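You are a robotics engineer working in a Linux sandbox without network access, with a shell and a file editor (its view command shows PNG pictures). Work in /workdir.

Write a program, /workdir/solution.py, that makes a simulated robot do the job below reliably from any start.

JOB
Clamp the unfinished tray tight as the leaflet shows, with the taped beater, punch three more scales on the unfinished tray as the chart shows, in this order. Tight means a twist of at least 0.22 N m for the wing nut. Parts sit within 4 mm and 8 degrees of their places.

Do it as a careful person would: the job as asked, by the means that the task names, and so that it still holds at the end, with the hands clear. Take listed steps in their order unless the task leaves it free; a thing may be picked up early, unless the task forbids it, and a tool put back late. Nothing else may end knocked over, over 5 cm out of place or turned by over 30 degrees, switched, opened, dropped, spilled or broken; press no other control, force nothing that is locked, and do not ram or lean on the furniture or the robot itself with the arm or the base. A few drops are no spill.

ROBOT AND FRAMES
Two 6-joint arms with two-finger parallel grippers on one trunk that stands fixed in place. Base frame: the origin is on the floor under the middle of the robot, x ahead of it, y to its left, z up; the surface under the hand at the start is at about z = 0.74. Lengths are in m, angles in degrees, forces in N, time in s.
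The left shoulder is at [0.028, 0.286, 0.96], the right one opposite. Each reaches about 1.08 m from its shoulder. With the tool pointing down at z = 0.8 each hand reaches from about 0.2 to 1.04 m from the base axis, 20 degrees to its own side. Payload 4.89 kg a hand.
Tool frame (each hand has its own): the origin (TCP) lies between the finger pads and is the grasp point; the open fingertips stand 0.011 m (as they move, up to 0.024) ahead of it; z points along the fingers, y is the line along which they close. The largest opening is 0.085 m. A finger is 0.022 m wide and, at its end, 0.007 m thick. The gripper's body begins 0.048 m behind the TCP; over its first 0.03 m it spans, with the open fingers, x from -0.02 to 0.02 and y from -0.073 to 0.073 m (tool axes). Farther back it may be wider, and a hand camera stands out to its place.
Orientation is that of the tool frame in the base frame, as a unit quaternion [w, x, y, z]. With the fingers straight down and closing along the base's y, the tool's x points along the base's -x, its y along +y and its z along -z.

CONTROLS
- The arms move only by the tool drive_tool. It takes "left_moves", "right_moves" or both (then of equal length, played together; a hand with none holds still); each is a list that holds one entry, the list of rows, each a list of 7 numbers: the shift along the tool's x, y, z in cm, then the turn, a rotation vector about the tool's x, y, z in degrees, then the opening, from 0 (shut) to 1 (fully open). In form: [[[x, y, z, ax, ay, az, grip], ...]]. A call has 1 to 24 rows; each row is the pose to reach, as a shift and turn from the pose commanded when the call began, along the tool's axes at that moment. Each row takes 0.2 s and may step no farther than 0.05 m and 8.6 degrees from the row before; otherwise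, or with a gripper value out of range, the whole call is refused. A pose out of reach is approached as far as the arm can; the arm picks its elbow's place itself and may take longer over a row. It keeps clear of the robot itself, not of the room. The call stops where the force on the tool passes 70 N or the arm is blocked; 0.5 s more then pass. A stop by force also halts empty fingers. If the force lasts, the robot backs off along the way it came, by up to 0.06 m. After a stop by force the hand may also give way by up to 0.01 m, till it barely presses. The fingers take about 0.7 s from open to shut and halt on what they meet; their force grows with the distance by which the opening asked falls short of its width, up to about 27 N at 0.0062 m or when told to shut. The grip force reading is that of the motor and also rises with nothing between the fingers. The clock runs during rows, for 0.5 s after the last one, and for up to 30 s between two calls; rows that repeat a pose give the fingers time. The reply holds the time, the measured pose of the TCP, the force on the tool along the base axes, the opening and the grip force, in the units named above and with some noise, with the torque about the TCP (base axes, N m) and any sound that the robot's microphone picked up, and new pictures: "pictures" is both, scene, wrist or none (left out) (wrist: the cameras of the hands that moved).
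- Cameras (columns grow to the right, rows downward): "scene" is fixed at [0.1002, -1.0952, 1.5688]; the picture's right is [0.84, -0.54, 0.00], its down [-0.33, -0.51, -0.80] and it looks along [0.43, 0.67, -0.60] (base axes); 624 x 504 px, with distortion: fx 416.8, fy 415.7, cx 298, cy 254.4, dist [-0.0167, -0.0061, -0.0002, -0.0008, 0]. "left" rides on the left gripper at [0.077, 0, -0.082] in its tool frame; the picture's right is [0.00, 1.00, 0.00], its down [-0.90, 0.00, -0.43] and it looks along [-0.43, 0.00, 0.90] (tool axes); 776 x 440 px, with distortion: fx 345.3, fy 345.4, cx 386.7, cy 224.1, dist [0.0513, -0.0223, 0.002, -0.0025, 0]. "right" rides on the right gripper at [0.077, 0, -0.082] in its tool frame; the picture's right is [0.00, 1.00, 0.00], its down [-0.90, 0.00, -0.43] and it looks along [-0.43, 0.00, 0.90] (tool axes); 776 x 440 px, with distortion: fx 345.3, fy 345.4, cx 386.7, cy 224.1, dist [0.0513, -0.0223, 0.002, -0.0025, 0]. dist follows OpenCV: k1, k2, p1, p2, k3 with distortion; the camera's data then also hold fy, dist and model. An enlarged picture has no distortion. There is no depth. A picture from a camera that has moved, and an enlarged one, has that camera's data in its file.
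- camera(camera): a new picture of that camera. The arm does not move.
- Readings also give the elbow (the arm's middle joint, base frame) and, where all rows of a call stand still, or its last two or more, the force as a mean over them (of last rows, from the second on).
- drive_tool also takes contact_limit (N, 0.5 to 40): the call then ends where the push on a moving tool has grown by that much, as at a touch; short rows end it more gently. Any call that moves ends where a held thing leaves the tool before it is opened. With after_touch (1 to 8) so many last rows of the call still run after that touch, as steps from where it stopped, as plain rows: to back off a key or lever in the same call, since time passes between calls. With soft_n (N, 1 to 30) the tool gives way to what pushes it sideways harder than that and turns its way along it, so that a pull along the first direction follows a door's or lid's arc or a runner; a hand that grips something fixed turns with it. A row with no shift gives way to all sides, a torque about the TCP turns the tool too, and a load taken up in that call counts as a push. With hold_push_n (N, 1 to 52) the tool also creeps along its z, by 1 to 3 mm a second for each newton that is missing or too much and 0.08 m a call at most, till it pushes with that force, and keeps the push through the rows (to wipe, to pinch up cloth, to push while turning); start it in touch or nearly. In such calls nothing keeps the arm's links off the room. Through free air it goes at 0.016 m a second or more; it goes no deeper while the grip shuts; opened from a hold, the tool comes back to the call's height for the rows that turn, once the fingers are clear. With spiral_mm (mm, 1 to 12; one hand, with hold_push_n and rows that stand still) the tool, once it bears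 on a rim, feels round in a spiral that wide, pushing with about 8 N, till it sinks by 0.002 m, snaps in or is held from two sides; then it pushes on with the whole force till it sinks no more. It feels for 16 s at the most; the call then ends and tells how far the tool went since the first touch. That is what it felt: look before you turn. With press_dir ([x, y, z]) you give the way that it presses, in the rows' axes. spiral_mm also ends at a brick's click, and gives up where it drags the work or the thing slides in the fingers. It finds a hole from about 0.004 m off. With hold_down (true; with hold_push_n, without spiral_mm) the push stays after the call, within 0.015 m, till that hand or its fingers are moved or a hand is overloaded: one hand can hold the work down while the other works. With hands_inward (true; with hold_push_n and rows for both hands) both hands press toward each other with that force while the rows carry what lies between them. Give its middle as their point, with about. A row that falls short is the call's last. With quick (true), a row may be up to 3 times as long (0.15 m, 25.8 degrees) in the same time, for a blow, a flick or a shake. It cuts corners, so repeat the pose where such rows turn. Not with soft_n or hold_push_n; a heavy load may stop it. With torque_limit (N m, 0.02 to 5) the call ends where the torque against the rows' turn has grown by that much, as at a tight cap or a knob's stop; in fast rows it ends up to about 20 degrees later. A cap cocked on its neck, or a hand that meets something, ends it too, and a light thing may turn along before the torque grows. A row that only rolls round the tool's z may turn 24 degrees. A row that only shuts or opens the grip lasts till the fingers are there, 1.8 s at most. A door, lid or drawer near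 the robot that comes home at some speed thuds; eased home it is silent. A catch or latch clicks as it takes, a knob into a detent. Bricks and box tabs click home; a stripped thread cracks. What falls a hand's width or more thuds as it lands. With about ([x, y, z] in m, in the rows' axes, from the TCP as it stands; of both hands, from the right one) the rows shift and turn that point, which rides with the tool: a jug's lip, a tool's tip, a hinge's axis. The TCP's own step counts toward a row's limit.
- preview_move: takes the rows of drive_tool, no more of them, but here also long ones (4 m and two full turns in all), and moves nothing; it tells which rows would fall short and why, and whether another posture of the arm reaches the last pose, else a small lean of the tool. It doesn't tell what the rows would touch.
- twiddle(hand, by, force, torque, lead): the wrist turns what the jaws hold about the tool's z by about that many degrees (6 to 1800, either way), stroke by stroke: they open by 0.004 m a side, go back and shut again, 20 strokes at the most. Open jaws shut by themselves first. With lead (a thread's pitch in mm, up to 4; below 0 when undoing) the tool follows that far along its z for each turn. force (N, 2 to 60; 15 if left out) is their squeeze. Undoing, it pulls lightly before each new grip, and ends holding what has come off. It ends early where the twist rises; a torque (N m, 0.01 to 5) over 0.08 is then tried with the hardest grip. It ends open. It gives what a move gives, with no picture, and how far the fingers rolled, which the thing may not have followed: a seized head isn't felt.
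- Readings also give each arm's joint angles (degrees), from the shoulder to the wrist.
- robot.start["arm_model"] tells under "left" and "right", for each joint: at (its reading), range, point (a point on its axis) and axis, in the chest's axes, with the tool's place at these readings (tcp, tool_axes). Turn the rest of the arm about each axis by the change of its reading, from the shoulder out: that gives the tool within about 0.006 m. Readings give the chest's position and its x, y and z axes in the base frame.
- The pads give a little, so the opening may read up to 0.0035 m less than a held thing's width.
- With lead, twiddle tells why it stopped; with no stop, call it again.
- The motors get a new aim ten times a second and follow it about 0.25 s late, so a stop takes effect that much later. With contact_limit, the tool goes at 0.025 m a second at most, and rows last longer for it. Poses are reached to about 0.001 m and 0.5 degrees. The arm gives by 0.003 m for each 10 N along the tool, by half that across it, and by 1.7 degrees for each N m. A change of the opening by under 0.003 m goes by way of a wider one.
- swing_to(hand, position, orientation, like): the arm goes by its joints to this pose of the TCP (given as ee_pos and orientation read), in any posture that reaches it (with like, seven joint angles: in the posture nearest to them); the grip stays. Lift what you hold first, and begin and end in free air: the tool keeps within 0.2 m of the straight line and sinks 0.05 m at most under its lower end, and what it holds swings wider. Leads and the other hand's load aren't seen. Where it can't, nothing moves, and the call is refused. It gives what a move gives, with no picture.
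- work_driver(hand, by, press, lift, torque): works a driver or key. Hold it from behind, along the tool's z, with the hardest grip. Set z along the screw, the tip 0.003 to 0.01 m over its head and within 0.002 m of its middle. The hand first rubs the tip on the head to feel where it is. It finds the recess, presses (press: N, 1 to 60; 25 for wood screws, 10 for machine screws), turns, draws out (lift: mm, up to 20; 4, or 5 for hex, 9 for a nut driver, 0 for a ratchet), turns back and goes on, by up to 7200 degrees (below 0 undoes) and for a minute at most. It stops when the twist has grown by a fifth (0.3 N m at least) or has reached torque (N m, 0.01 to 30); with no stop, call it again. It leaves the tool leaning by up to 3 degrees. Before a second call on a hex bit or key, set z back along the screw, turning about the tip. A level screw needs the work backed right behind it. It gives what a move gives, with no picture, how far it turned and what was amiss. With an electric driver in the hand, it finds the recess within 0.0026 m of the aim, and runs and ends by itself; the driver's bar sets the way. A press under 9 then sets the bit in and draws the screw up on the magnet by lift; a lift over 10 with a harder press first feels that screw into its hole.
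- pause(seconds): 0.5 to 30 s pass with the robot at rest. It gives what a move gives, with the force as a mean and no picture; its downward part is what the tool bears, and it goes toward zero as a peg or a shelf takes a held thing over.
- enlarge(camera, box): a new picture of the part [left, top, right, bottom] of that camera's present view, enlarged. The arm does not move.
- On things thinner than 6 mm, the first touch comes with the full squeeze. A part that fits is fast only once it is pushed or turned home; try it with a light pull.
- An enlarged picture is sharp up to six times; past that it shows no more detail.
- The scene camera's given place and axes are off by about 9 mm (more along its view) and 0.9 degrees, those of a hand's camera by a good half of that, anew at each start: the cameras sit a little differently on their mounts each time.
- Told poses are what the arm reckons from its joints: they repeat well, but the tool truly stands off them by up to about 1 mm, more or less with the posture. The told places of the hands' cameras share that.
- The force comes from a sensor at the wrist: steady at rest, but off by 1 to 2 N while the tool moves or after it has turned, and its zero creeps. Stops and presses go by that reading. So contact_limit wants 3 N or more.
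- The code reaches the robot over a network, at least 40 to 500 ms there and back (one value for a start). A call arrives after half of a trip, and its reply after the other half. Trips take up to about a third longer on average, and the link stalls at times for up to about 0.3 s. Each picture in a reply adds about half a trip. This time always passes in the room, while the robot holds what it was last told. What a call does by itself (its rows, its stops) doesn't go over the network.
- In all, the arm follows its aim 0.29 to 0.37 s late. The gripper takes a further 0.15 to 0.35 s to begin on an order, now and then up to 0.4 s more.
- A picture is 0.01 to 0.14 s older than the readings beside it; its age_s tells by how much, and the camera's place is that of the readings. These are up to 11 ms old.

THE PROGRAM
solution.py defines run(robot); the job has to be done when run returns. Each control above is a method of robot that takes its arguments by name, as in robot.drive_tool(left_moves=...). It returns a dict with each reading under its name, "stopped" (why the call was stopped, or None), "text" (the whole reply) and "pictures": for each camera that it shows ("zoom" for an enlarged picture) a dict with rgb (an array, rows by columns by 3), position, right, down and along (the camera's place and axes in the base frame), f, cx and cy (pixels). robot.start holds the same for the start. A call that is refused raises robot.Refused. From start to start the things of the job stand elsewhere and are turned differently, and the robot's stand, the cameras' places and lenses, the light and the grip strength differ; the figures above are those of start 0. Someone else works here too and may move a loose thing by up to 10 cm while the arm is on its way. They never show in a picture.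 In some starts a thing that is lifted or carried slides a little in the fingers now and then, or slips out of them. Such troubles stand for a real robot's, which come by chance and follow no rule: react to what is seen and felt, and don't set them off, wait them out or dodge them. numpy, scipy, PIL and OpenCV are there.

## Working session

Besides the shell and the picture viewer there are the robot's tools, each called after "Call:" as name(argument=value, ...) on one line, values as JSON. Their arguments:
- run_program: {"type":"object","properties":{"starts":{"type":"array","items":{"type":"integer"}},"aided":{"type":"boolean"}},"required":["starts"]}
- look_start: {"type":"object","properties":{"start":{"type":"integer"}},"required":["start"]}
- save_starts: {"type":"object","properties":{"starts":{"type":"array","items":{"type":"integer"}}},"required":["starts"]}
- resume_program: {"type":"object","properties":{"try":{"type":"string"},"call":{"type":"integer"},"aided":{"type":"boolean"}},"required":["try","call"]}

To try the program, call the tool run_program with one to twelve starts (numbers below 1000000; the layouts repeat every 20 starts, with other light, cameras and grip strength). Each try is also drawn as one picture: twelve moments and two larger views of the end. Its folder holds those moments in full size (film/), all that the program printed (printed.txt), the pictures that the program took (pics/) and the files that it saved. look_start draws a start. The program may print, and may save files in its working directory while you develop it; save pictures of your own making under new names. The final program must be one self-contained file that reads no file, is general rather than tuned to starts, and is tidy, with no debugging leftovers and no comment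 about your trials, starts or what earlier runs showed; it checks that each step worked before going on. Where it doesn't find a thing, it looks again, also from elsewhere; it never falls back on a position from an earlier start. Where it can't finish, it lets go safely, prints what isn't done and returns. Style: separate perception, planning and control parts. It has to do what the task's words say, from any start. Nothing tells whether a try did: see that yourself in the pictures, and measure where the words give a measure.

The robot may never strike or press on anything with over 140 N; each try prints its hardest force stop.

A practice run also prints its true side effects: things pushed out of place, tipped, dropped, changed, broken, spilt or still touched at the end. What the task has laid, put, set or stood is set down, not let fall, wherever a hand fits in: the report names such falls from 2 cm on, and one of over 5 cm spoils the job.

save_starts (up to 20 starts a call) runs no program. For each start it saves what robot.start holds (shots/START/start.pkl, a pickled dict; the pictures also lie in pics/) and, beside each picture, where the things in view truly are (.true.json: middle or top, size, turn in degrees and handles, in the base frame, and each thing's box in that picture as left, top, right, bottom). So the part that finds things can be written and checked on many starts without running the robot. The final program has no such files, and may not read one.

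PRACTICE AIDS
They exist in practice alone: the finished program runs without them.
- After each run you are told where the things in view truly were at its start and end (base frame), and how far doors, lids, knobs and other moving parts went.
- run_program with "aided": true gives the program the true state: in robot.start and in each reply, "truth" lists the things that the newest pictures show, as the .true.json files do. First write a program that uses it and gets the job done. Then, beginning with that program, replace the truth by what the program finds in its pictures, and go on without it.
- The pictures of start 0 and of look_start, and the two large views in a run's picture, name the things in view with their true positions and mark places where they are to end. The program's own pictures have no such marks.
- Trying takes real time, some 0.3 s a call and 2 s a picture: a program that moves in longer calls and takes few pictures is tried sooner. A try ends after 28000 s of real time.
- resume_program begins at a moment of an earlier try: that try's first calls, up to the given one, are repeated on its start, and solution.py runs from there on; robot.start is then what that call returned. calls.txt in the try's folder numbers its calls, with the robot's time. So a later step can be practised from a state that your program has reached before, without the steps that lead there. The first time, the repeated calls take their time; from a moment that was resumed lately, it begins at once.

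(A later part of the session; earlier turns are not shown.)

View /workdir/view/a.png

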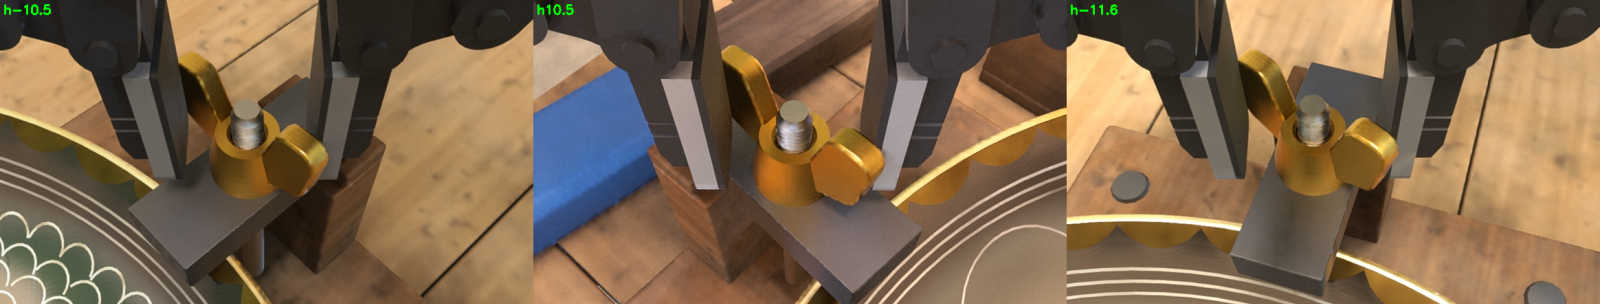

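```bash
cd /workdir; ls; ls dev runs; cat dev/ctl0.py
```

```text
dev
pics
runs
shots
solution.py
start0
view
dev:
base0.py
cal0.py
cal1.py
cal2.py
ctl0.py
geo1.py
geo2.py
geo3.py
m.py
mont.py
pk.py
scales8.npy
truths.py

runs:
002_start4
003_start8
004_start0
004_start1
004_start2
004_start3
004_start5
004_start8
005_start8
006_start11
006_start2
006_start5
006_start8
007_start8
008_start8
009_start8
010_start8
011_start8
012_start8
013_start8
014_start8
import numpy as np, cv2, pickle
from scipy.spatial.transform import Rotation as Rot
np.set_printoptions(precision=4,suppress=True,linewidth=150)
def rot(axis,deg): return Rot.from_rotvec(np.asarray(axis,float)*np.radians(deg)).as_matrix()
X,Y,Z=np.eye(3)
def hd(a): return np.array([np.cos(np.radians(a)),np.sin(np.radians(a)),0])
def wrap(a,p=360): return (a+p/2)%p-p/2
DOWN=np.diag([-1.,1,-1])
def att(yaw,lean=0,toward=None):
    t=yaw if toward is None else toward
    return rot(hd(t-90),lean)@rot(Z,yaw)@DOWN
def q2R(q): return Rot.from_quat([q[1],q[2],q[3],q[0]]).as_matrix()
def R2q(R):
    q=Rot.from_matrix(R).as_quat(); return [float(q[3]),float(q[0]),float(q[1]),float(q[2])]
CAM=np.array([0.077,0,-0.082])
BASE={'left':np.array([.06,.42,.96]),'right':np.array([.06,-.42,.96])}
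def split(h,p,R):
    ax=np.cross(-Z,R[:,2]); s=np.linalg.norm(ax); sw=ax/max(s,1e-9)*np.arctan2(s,-R[2,2])
    T=Rot.from_rotvec(sw).as_matrix().T@R@DOWN
    W=p-0.242*R[:,2]-BASE[h]; psi=np.degrees(np.arctan2(W[1],W[0])+(1 if h=='left' else -1)*np.arcsin(min(1,.134/np.hypot(*W[:2]))))
    return np.r_[p,np.degrees(sw[:2]),psi+wrap(np.degrees(np.arctan2(T[1,0],T[0,0]))-psi)]
def join(s): return s[:3],Rot.from_rotvec([s[3],s[4],0],degrees=True).as_matrix()@rot(Z,s[5])@DOWN
class Rig:
    def __init__(s,robot): s.r=robot; s.last=robot.start; s.out={}
    def save(s): pickle.dump(s.out,open('o.pkl','wb'))
    def truth(s,*names,cam='scene'):
        for t in s.r.camera(camera=cam)['truth']:
            if any(n in t['name'] for n in names): print('  T',t['name'],t['centre'],t['yaw'],t['tilt'],t['foot_top_z'])
    def scene(s,name,P,k=5):
        c=s.r.start['pictures'].get('scene') or s.r.camera(camera='scene')['pictures']['scene']
        d=np.array(P)-c['position']; z=d@c['along']; u,v=c['cx']+c['f']*(d@c['right'])/z, c['cy']+c['f']*(d@c['down'])/z
        w,h=312/k,252/k
        s.out[name]=s.r.enlarge(camera='scene',box=[int(u-w),int(v-h),int(u+w),int(v+h)])['pictures']['zoom']
class Arm:
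    def __init__(s,rig,h,grip=None): s.g=rig; s.h=h; s.grip=min(1,rig.last[h+'_width']/.085) if grip is None else grip
    p=property(lambda s:np.array(s.g.last[s.h+'_ee_pos'])); R=property(lambda s:q2R(s.g.last[s.h+'_orientation']))
    F=property(lambda s:np.array(s.g.last[s.h+'_ft_force'])); T=property(lambda s:np.array(s.g.last[s.h+'_ft_torque'])); w=property(lambda s:s.g.last[s.h+'_width'])
    def say(s,tag):
        L=s.g.last; ex=[l for l in L['text'].split('\n') if not l.startswith(('time_s','left_','right_','chest','left joints','right joints','hardest press','stops so far'))]
        print(tag,L['time_s'],s.p,split(s.h,s.p,s.R)[3:].round(1),'F',s.F,'T',s.T,'w',s.w,L[s.h+'_grip_force'],*ex)
    def rows(s,poses):
        p0,R0=s.p,s.R
        return [[float(x) for x in (*(R0.T@(p-p0)*100),*Rot.from_matrix(R0.T@R).as_rotvec(degrees=True),s.grip)] for p,R in poses]
    def raw(s,rows,**kw):
        s.g.last=s.g.r.drive_tool(**{s.h+'_moves':[[[float(x) for x in r] for r in rows]]},**kw); return s.g.last['stopped']
    def play(s,poses,**kw):
        for i in range(0,len(poses),22):
            if s.raw(s.rows(poses[i:i+22]),**kw):
                if not kw: s.say('STOP')
                return s.g.last['stopped']
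    def move(s,p=None,R=None,step=0.04,astep=7,hold=0,**kw):
        a=split(s.h,s.p,s.R); b=split(s.h,s.p if p is None else np.array(p,float),s.R if R is None else R)
        n=max(1,int(np.ceil(max(np.linalg.norm((b-a)[:3])/step,np.linalg.norm((b-a)[3:])/astep))))
        w=np.ones(n) if n<2 or kw else np.r_[.33,.67,np.ones(n-2),.67,.33]
        t=np.cumsum(w)/w.sum()
        st=s.play([join(a+(b-a)*k) for k in list(t)+[1]*hold],**kw)
        if not st and not kw and np.linalg.norm(s.p-b[:3])>0.008: s.say('SHORT')
        return st
    def jaw(s,w): s.grip=min(1,w/.085); s.raw([[0]*6+[s.grip]])
    def pause(s,t=0.5): s.g.last=s.g.r.pause(seconds=t)
    def look(s,target,dist,yaw=0,pitch=0):
        R=att(yaw,pitch-25.5); s.move(np.array(target)-R@[-0.431,0,0.902]*dist-R@CAM,R,hold=1)
    def shot(s,name,P,k):
        c=s.R.T@(np.array(P)-s.p)-CAM; z=c@[-.431,0,.902]; u=386.7+345.3*c[1]/z; v=224.1+345.3*(c@[-.902,0,-.431])/z
        w,hh=388/k,220/k; u=min(max(u,w),776-w); v=min(max(v,hh),440-hh)
        r=s.g.r.enlarge(camera=s.h,box=[int(u-w),int(v-hh),int(u+w),int(v+hh)]); pic=r['pictures']['zoom']; pic['ee']=(s.p,s.R); s.g.out[name]=pic
        return r
def get(g,name,near=None,cam='scene'):
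    c=[t for t in g.r.camera(camera=cam)['truth'] if name in t['name']]
    if near is not None: c.sort(key=lambda t:np.linalg.norm(np.array(t['centre'][:2])-near[:2]))
    return np.r_[c[0]['centre'][:2],0],c[0]['yaw']
```

```bash
cd /workdir; cat dev/cal0.py; cat dev/cal2.py; cat dev/m.py dev/pk.py; cat solution.py | tail -60
```

```text
import sys; sys.path.insert(0,'/workdir/dev')
from base0 import *
from scipy.optimize import least_squares
import itertools,time
np.set_printoptions(precision=4,suppress=True,linewidth=150)
class V:
    def __init__(s,pic,m=np.zeros(6),useee=False):
        s.rgb=pic['rgb']; s.K=np.array([[pic['f'],0,pic['cx']],[0,pic.get('fy',pic['f']),pic['cy']],[0,0,1.]]); s.dist=np.array(pic.get('dist',np.zeros(5)),float)
        R=np.array([pic['right'],pic['down'],pic['along']]).T; u,_,vt=np.linalg.svd(R); s.R0=u@vt; s.p0=np.array(pic['position'])
        if useee: s.p0=pic['ee'][0]+pic['ee'][1]@CAM
        s.set(m)
    def set(s,m):
        s.R=s.R0@Rot.from_rotvec(m[3:6]).as_matrix(); s.p=s.p0+s.R0@m[:3]
    def proj(s,P):
        P=np.asarray(P,float); c=(P-s.p)@s.R; z=np.maximum(c[...,2],1e-3); x=c[...,0]/z;y=c[...,1]/z
        r2=np.minimum(x*x+y*y,2.5);k1,k2,p1,p2,_=s.dist; g=1+k1*r2+k2*r2*r2
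        return np.stack([(x*g+2*p1*x*y+p2*(r2+2*x*x))*s.K[0,0]+s.K[0,2],(y*g+p1*(r2+2*y*y)+2*p2*x*y)*s.K[1,1]+s.K[1,2]],-1)
    def cam(s,uv):
        n=cv2.undistortPoints(np.asarray(uv,float).reshape(-1,1,2),s.K,s.dist).reshape(-1,2); return np.c_[n,np.ones(len(n))]
    def hit(s,uv,z):
        d=s.cam(uv)@s.R.T; return s.p+d*((z-s.p[2])/d[:,2])[:,None]
    def ortho(s,x0,x1,y0,y1,z,res):
        X,Y=np.meshgrid(np.arange(x1,x0,-res),np.arange(y1,y0,-res),indexing='ij')
        Z=z(X,Y) if callable(z) else X*0+z
        P=np.stack([X,Y,Z],-1)
        uv=s.proj(P).astype(np.float32)
        return cv2.remap(s.rgb,uv[...,0],uv[...,1],cv2.INTER_CUBIC),uv,P
def calib(pics,y0,y1,useee=False,extra=False,verbose=True):
    vs=[V(p,useee=useee) for p in pics]; O=[]
    for v in vs:
        im,uv,P=v.ortho(0.2,1.0,y0,y1,0.74,0.0012)
        ok=(uv[...,0]>4)&(uv[...,0]<771)&(uv[...,1]>4)&(uv[...,1]<435)&~((uv[...,1]>268)&(abs(uv[...,0]-388)>85))
        g=np.log(cv2.cvtColor(im,cv2.COLOR_RGB2GRAY).astype(np.float32)+10); g=cv2.GaussianBlur(g,(0,0),1.0)-cv2.GaussianBlur(g,(0,0),8)
        g=np.clip(128+g*500,0,255).astype(np.uint8)
        ok=cv2.erode(ok.astype(np.uint8),np.ones((31,31)))
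        O.append((g,ok,uv,P))
    M=[]
    for i,j in itertools.combinations(range(len(vs)),2):
        ok=O[i][1]&O[j][1]
        a=cv2.goodFeaturesToTrack(O[i][0],250,0.001,14,mask=ok,blockSize=9)
        if a is None: continue
        b,st,err=cv2.calcOpticalFlowPyrLK(O[i][0],O[j][0],a,None,winSize=(25,25),maxLevel=2)
        a=a[:,0];b=b[:,0]
        ncc=np.array([cv2.matchTemplate(cv2.getRectSubPix(O[i][0],(25,25),tuple(map(float,p))),cv2.getRectSubPix(O[j][0],(25,25),tuple(map(float,q))),cv2.TM_CCOEFF_NORMED)[0,0] for p,q in zip(a,b)])
        k=(st[:,0]>0)&(ncc>0.8)
        if k.sum()<3: continue
        W=lambda p:np.c_[1.0-p[:,1]*0.0012,y1-p[:,0]*0.0012,np.full(len(p),0.74)]
        M.append((i,j,vs[i].cam(vs[i].proj(W(a[k]))),vs[j].cam(vs[j].proj(W(b[k])))))
    def res(x):
        for v in vs: v.set(x)
        o=[]
        for i,j,a,b in M:
            P=[]
            for v,c in((vs[i],a),(vs[j],b)):
                if extra: c=c*[1+x[7],1+x[7],1]+[x[8],x[9],0]
                d=c@v.R.T; P.append(v.p+d*((0.74+x[6]-v.p[2])/d[:,2])[:,None])
            o.append((P[0]-P[1])[:,:2].ravel())
        return np.concatenate(o)*1000
    x=np.zeros(10 if extra else 7)
    for fs in(3,1,0.4):
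        x=least_squares(res,x,loss='cauchy',f_scale=fs,x_scale=0.001).x
    r=res(x)
    if verbose: print('n',len(r)//2,'med',np.median(abs(r)).round(3),'in',(abs(r)<1).mean().round(2),'t mm',x[:3]*1000,'rot deg',np.degrees(x[3:6]),'dz',(x[6]*1000).round(2),x[7:])
    return x
if __name__=='__main__':
  for s in(8,2,5,11):
    d=pickle.load(open(f'/workdir/runs/006_start{s}/cal.pkl','rb'))
    for h,y0,y1 in(('right',-1.1,0.1),('left',-0.8,0.3)):
        pics=[d[f'{h}{i}'] for i in range(7)]
        print(s,h)
        calib(pics,y0,y1); calib(pics,y0,y1,True); calib(pics,y0,y1,False,True)
from cal0 import *
def tracks(pics,y0,y1):
    vs=[V(p) for p in pics]; O=[]
    for v in vs:
        im,uv,P=v.ortho(0.2,1.0,y0,y1,0.74,0.0012)
        ok=(uv[...,0]>4)&(uv[...,0]<771)&(uv[...,1]>4)&(uv[...,1]<435)&~((uv[...,1]>268)&(abs(uv[...,0]-388)>85))
        g=np.log(cv2.cvtColor(im,cv2.COLOR_RGB2GRAY).astype(np.float32)+10); g=cv2.GaussianBlur(g,(0,0),1.0)-cv2.GaussianBlur(g,(0,0),6)
        g/=np.sqrt(cv2.GaussianBlur(g*g,(0,0),10))+0.005
        g=np.clip(128+g*35,0,255).astype(np.uint8)
        ok=cv2.erode(ok.astype(np.uint8),np.ones((31,31)))
        O.append((g,ok,uv,P))
    C=[];Wt=[]
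    W=lambda p:np.c_[1.0-p[:,1]*0.0012,y1-p[:,0]*0.0012,np.full(len(p),0.74)]
    for i in range(len(vs)):
        a=cv2.goodFeaturesToTrack(O[i][0],150,0.001,20,mask=O[i][1],blockSize=11)
        c=np.zeros((len(a),len(vs),3));w=np.zeros((len(a),len(vs)))
        for j in range(len(vs)):
            b,st,err=cv2.calcOpticalFlowPyrLK(O[i][0],O[j][0],a,None,winSize=(25,25),maxLevel=2)
            ncc=np.array([cv2.matchTemplate(cv2.getRectSubPix(O[i][0],(25,25),tuple(map(float,p))),cv2.getRectSubPix(O[j][0],(25,25),tuple(map(float,q))),cv2.TM_CCOEFF_NORMED)[0,0] for p,q in zip(a[:,0],b[:,0])])
            ins=cv2.remap(O[j][1],b[...,0],b[...,1],0)[:,0]
            w[:,j]=(st[:,0]>0)&(ncc>0.8)&(ins>0); c[:,j]=vs[j].cam(vs[j].proj(W(b[:,0])))
        k=w.sum(1)>=3; C.append(c[k]);Wt.append(w[k])
    return np.concatenate(C),np.concatenate(Wt)
def solve(pics,C,Wt,useee,intr,perview,ret=False):
      vs=[V(p,useee=useee) for p in pics]; n=len(vs)
      def res(x,raw=False):
        for k,v in enumerate(vs):
            v.set(x); e=x[13+6*k:19+6*k]; v.p=v.p+e[:3]; v.R=Rot.from_rotvec(e[3:]).as_matrix()@v.R
        r2=np.minimum((C[...,:2]**2).sum(-1)[...,None],3)
        c=C*(1+(x[7]+x[10]*r2+x[11]*r2*r2)*[1,1,0]+[0,x[12],0])+[x[8],x[9],0]
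        D=np.einsum('vij,nvj->nvi',np.array([v.R for v in vs]),c); D/=np.linalg.norm(D,axis=-1,keepdims=True)
        p=np.array([v.p for v in vs])
        A=(np.eye(3)-D[...,None]*D[...,None,:])*Wt[...,None,None]
        X=np.linalg.solve(A.sum(1)+1e-9*np.eye(3),np.einsum('nvij,vj->ni',A,p)[...,None])[...,0]
        r=np.einsum('nvij,nvj->nvi',A,X[:,None]-p)[Wt>0]*1000
        if raw: return np.linalg.norm(r,axis=1),X
        q=np.linalg.norm(r,axis=1,keepdims=True)+1e-9
        r=r/q*np.sqrt(np.log1p((q/fs)**2))*fs/0.15
        e=x[13:].reshape(-1,6)
        return np.r_[r.ravel(),(e[:,:3]/0.0005).ravel()*3,(e[:,3:]/0.001).ravel()*3]
      x=np.zeros(13+6*n); act=np.r_[[1]*6,0,[intr]*6,[perview]*6*n]>0
      def f(y):
          x[act]=y; return res(x)
      for fs in(2,0.25): x[act]=least_squares(f,x[act].copy(),x_scale=0.001,max_nfev=15).x
      r,X=res(x,True); z=X[:,2]; t=abs(z-0.74)<0.008
      pl=least_squares(lambda a:(np.c_[X[t,:2]-X[t,:2].mean(0),np.ones(t.sum())]@a-z[t])*1000,[0,0,.74],loss='cauchy').x
      bz=np.median(z[abs(z-0.768)<0.008]) if (abs(z-0.768)<0.008).any() else 0
      e=x[13:].reshape(-1,6)
      print(int(useee),intr,perview,len(C),'med %.3f'%np.median(r),'t',(x[:3]*1000).round(1),'rot',np.degrees(x[3:6]).round(2),'plane',pl,'bz %.4f'%bz,x[7:13] if intr else '',(e[:,:3].std(0)*1000).round(2) if perview else '',np.degrees(e[:,3:].std(0)).round(3) if perview else '')
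      return x
if __name__=='__main__':
 for s in(8,2,5,11):
    d=pickle.load(open(f'/workdir/runs/006_start{s}/cal.pkl','rb'))
    pics=[d[f'right{i}'] for i in range(7)]
    C,Wt=tracks(pics,-1.1,0.1); print(s)
    for a in((0,0,0),(1,0,0),(0,0,1),(1,0,1),(1,1,1)): solve(pics,C,Wt,*a)
# montage: m.py out cols rot files...
import sys,cv2,numpy as np
out,cols,rot=sys.argv[1],int(sys.argv[2]),sys.argv[3]
ims=[cv2.imread(f) for f in sys.argv[4:]]
if rot=='r': ims=[i[::-1,::-1] for i in ims]
H=max(i.shape[0] for i in ims);W=max(i.shape[1] for i in ims)
ims=[cv2.copyMakeBorder(np.ascontiguousarray(i),0,H-i.shape[0],0,W-i.shape[1],0) for i in ims]
while len(ims)%cols: ims.append(ims[0]*0)
m=np.vstack([np.hstack(ims[i:i+cols]) for i in range(0,len(ims),cols)])
if m.shape[1]>1600: m=cv2.resize(m,None,fx=1600/m.shape[1],fy=1600/m.shape[1],interpolation=cv2.INTER_AREA)
cv2.imwrite('view/'+out+'.png',m)
# pk.py pkl out cols names...
import sys,cv2,numpy as np,pickle
d=pickle.load(open(sys.argv[1],'rb'));out,cols=sys.argv[2],int(sys.argv[3])
names=sys.argv[4:] or list(d)
ims=[]
for n in names:
    i=np.ascontiguousarray(d[n]['rgb'][::-1,::-1,::-1]) if d[n]['rgb'].shape[0]<480 else np.ascontiguousarray(d[n]['rgb'][...,::-1])
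    cv2.putText(i,n,(5,20),0,0.6,(0,255,0),2); ims.append(i)
H=max(i.shape[0] for i in ims);W=max(i.shape[1] for i in ims)
ims=[cv2.copyMakeBorder(i,0,H-i.shape[0],0,W-i.shape[1],0) for i in ims]
while len(ims)%cols: ims.append(ims[0]*0)
m=np.vstack([np.hstack(ims[i:i+cols]) for i in range(0,len(ims),cols)])
if m.shape[1]>1600: m=cv2.resize(m,None,fx=1600/m.shape[1],fy=1600/m.shape[1],interpolation=cv2.INTER_AREA)
cv2.imwrite('view/'+out+'.png',m)
        for t in s.r.camera(camera=cam)['truth']:
            if any(n in t['name'] for n in names): print('  T',t['name'],t['centre'],t['yaw'],t['tilt'],t['foot_top_z'])
    def scene(s,name,P,k=5):
        c=s.r.start['pictures'].get('scene') or s.r.camera(camera='scene')['pictures']['scene']
        d=np.array(P)-c['position']; z=d@c['along']; u,v=c['cx']+c['f']*(d@c['right'])/z, c['cy']+c['f']*(d@c['down'])/z
        w,h=312/k,252/k
        s.out[name]=s.r.enlarge(camera='scene',box=[int(u-w),int(v-h),int(u+w),int(v+h)])['pictures']['zoom']
class Arm:
    def __init__(s,rig,h,grip=None): s.g=rig; s.h=h; s.grip=min(1,rig.last[h+'_width']/.085) if grip is None else grip
    p=property(lambda s:np.array(s.g.last[s.h+'_ee_pos'])); R=property(lambda s:q2R(s.g.last[s.h+'_orientation']))
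    F=property(lambda s:np.array(s.g.last[s.h+'_ft_force'])); T=property(lambda s:np.array(s.g.last[s.h+'_ft_torque'])); w=property(lambda s:s.g.last[s.h+'_width'])
    def say(s,tag):
        L=s.g.last; ex=[l for l in L['text'].split('\n') if not l.startswith(('time_s','left_','right_','chest','left joints','right joints','hardest press','stops so far'))]
        print(tag,L['time_s'],s.p,split(s.h,s.p,s.R)[3:].round(1),'F',s.F,'T',s.T,'w',s.w,L[s.h+'_grip_force'],*ex)
    def rows(s,poses):
        p0,R0=s.p,s.R
        return [[float(x) for x in (*(R0.T@(p-p0)*100),*Rot.from_matrix(R0.T@R).as_rotvec(degrees=True),s.grip)] for p,R in poses]
    def raw(s,rows,**kw):
        s.g.last=s.g.r.drive_tool(**{s.h+'_moves':[[[float(x) for x in r] for r in rows]]},**kw); return s.g.last['stopped']
    def play(s,poses,**kw):
        for i in range(0,len(poses),22):
            if s.raw(s.rows(poses[i:i+22]),**kw):
                if not kw: s.say('STOP')
                return s.g.last['stopped']
    def move(s,p=None,R=None,step=0.04,astep=7,hold=0,**kw):
        a=split(s.h,s.p,s.R); b=split(s.h,s.p if p is None else np.array(p,float),s.R if R is None else R)
        n=max(1,int(np.ceil(max(np.linalg.norm((b-a)[:3])/step,np.linalg.norm((b-a)[3:])/astep))))
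        w=np.ones(n) if n<2 or kw else np.r_[.33,.67,np.ones(n-2),.67,.33]
        t=np.cumsum(w)/w.sum()
        st=s.play([join(a+(b-a)*k) for k in list(t)+[1]*hold],**kw)
        if not st and not kw and np.linalg.norm(s.p-b[:3])>0.008: s.say('SHORT')
        return st
    def jaw(s,w): s.grip=min(1,w/.085); s.raw([[0]*6+[s.grip]])
    def pause(s,t=0.5): s.g.last=s.g.r.pause(seconds=t)
    def look(s,target,dist,yaw=0,pitch=0):
        R=att(yaw,pitch-25.5); s.move(np.array(target)-R@[-0.431,0,0.902]*dist-R@CAM,R,hold=1)
    def shot(s,name,P,k):
        c=s.R.T@(np.array(P)-s.p)-CAM; z=c@[-.431,0,.902]; u=386.7+345.3*c[1]/z; v=224.1+345.3*(c@[-.902,0,-.431])/z
        w,hh=388/k,220/k; u=min(max(u,w),776-w); v=min(max(v,hh),440-hh)
        r=s.g.r.enlarge(camera=s.h,box=[int(u-w),int(v-hh),int(u+w),int(v+hh)]); pic=r['pictures']['zoom']; pic['ee']=(s.p,s.R); s.g.out[name]=pic
        return r
def get(g,name,near=None,cam='scene'):
    c=[t for t in g.r.camera(camera=cam)['truth'] if name in t['name']]
    if near is not None: c.sort(key=lambda t:np.linalg.norm(np.array(t['centre'][:2])-near[:2]))
    return np.r_[c[0]['centre'][:2],0],c[0]['yaw']
def run(robot):
    g=Rig(robot); L=Arm(g,'left'); Rr=Arm(g,'right')
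    B=np.array([.4553,-.13,0])
    for A,side,lim in((Rr,-1,.5),(L,1,.5),(Rr,-1,1.6)):
        st=B+Y*.179*side
        A.grip=.028/.085; A.move(st+Z*.93,DOWN); _,y=get(g,'nut',st,A.h); y=wrap(y-40,180)+40
        A.move(st+Z*.93,att(y)); A.move(st+Z*.867,step=.004,contact_limit=5); A.say('down')
        A.raw([[0,0,0,0,0,10*(i+1),A.grip] for i in range(2)]); A.pause(); t0=A.T[2]; o=[]
        for k in range(30):
            A.raw([[0,0,0,0,0,3,A.grip]]*3); o.append((round(split(A.h,A.p,A.R)[5].item(),1),round((A.T[2]-t0).item(),2),A.w,get(g,'nut',st,A.h)[1]))
            if 'sound' in g.last['text']: A.say('snd')
            if A.T[2]-t0>lim: break
        print(o); A.pause(2); A.say('hold'); A.shot(f'h{side}{lim}',A.p-Z*.02,2.2); A.raw([[0,0,0,0,0,-20,A.grip]]*3); A.say('back'); g.truth('nut','strap','tray',cam=A.h)
        A.move(A.p+Z*.1); A.move([.4,.45*side-.1,1.1],DOWN)
    g.save()
```

View /workdir/start0/pics/000_scene.png

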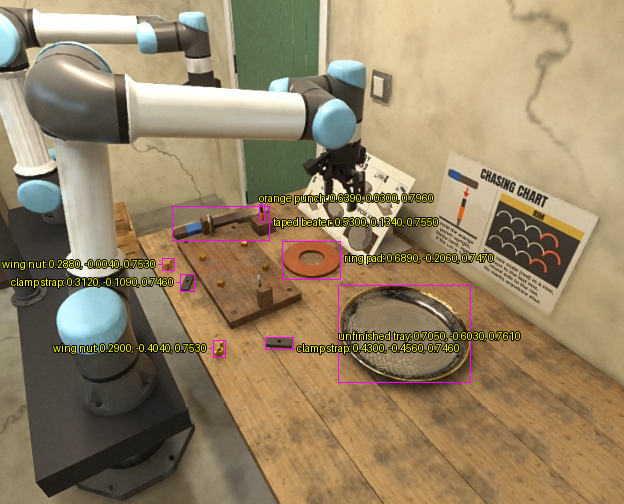

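```bash
cd /workdir; ls -lat view | head -70; ls runs/013_start8 runs/014_start8; tail -5 runs/013_start8/calls.txt; tail -5 runs/014_start8/calls.txt; python -c "
import json;print(json.dumps(json.load(open('shots/8/pics/000_scene.true.json')))[:3000])" 2>/dev/null || ls shots/8
```

```text
total 13064
-rw-r--r-- 1 agent agent  689836 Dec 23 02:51 a.png
drwxr-xr-x 8 agent agent    4096 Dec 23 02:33 ..
-rw-r--r-- 1 agent agent  925571 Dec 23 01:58 b.png
-rw-r--r-- 1 agent agent 1895686 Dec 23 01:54 c.png
drwxr-xr-x 2 agent agent    4096 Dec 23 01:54 .
-rw-r--r-- 1 agent agent 2503197 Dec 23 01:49 scenes3.png
-rw-r--r-- 1 agent agent 2383296 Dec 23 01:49 scenes2.png
-rw-r--r-- 1 agent agent 2421967 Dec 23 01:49 scenes1.png
-rw-r--r-- 1 agent agent 2538289 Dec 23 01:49 scenes0.png
runs/013_start8:
calls.txt
film
film.png
o.pkl
pics
printed.txt
solution.py

runs/014_start8:
calls.txt
film
film.png
o.pkl
pics
printed.txt
solution.py
220 542.6 s drive_tool
221 543.8 s pause
222 544.0 s camera
223 546.0 s drive_tool
224 549.9 s drive_tool
336 678.4 s enlarge
337 679.8 s drive_tool
338 680.0 s camera
339 682.1 s drive_tool
340 684.9 s drive_tool
{"time_s": 0.0, "things": [{"name": "ring pad", "centre": [0.694, -0.155, 0.747], "size": [0.183, 0.183, 0.014], "yaw": -172.0, "tilt": 0, "foot_top_z": [0.74, 0.754], "box": [241, 213, 303, 258]}, {"name": "unfinished tray", "centre": [0.729, -0.612, 0.761], "size": [0.322, 0.322, 0.042], "yaw": -92.0, "tilt": 0, "foot_top_z": [0.74, 0.782], "box": [306, 283, 444, 400]}, {"name": "clamp strap", "centre": [0.304, -0.046, 0.746], "size": [0.066, 0.024, 0.012], "yaw": -41.0, "tilt": 0, "foot_top_z": [0.74, 0.752], "box": [119, 253, 145, 265]}, {"name": "clamp strap", "centre": [0.349, -0.402, 0.746], "size": [0.066, 0.024, 0.012], "yaw":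 -36.0, "tilt": 0, "foot_top_z": [0.74, 0.752], "box": [178, 339, 207, 352]}, {"name": "wing nut", "centre": [0.294, 0.052, 0.753], "size": [0.046, 0.021, 0.026], "yaw": 45.0, "tilt": 0, "foot_top_z": [0.74, 0.766], "box": [113, 229, 124, 242]}, {"name": "wing nut", "centre": [0.454, -0.404, 0.753], "size": [0.046, 0.021, 0.026], "yaw": 147.0, "tilt": 0, "foot_top_z": [0.74, 0.766], "box": [223, 323, 241, 333]}, {"name": "taped beater", "centre": [0.524, 0.15, 0.755], "size": [0.358, 0.047, 0.03], "yaw": -8.0, "tilt": 0, "foot_top_z": [0.74, 0.77], "box": [124, 176, 236, 213]}, {"name": "orange punch", "centre": [0.639, 0.03, 0.796], "size": [0.013, 0.013, 0.096], "yaw": 0.0, "tilt": 2, "foot_top_z": [0.748, 0.844], "box": [224, 179, 231, 196]}, {"name": "clamping leaflet", "centre": [0.914, -0.184, 0.873], "size": [0.42, 0.193, 0.265], "yaw": -90.0, "tilt": 0, "foot_top_z": [0.74, 1.005], "box": [280, 106, 411, 272]}]}
```

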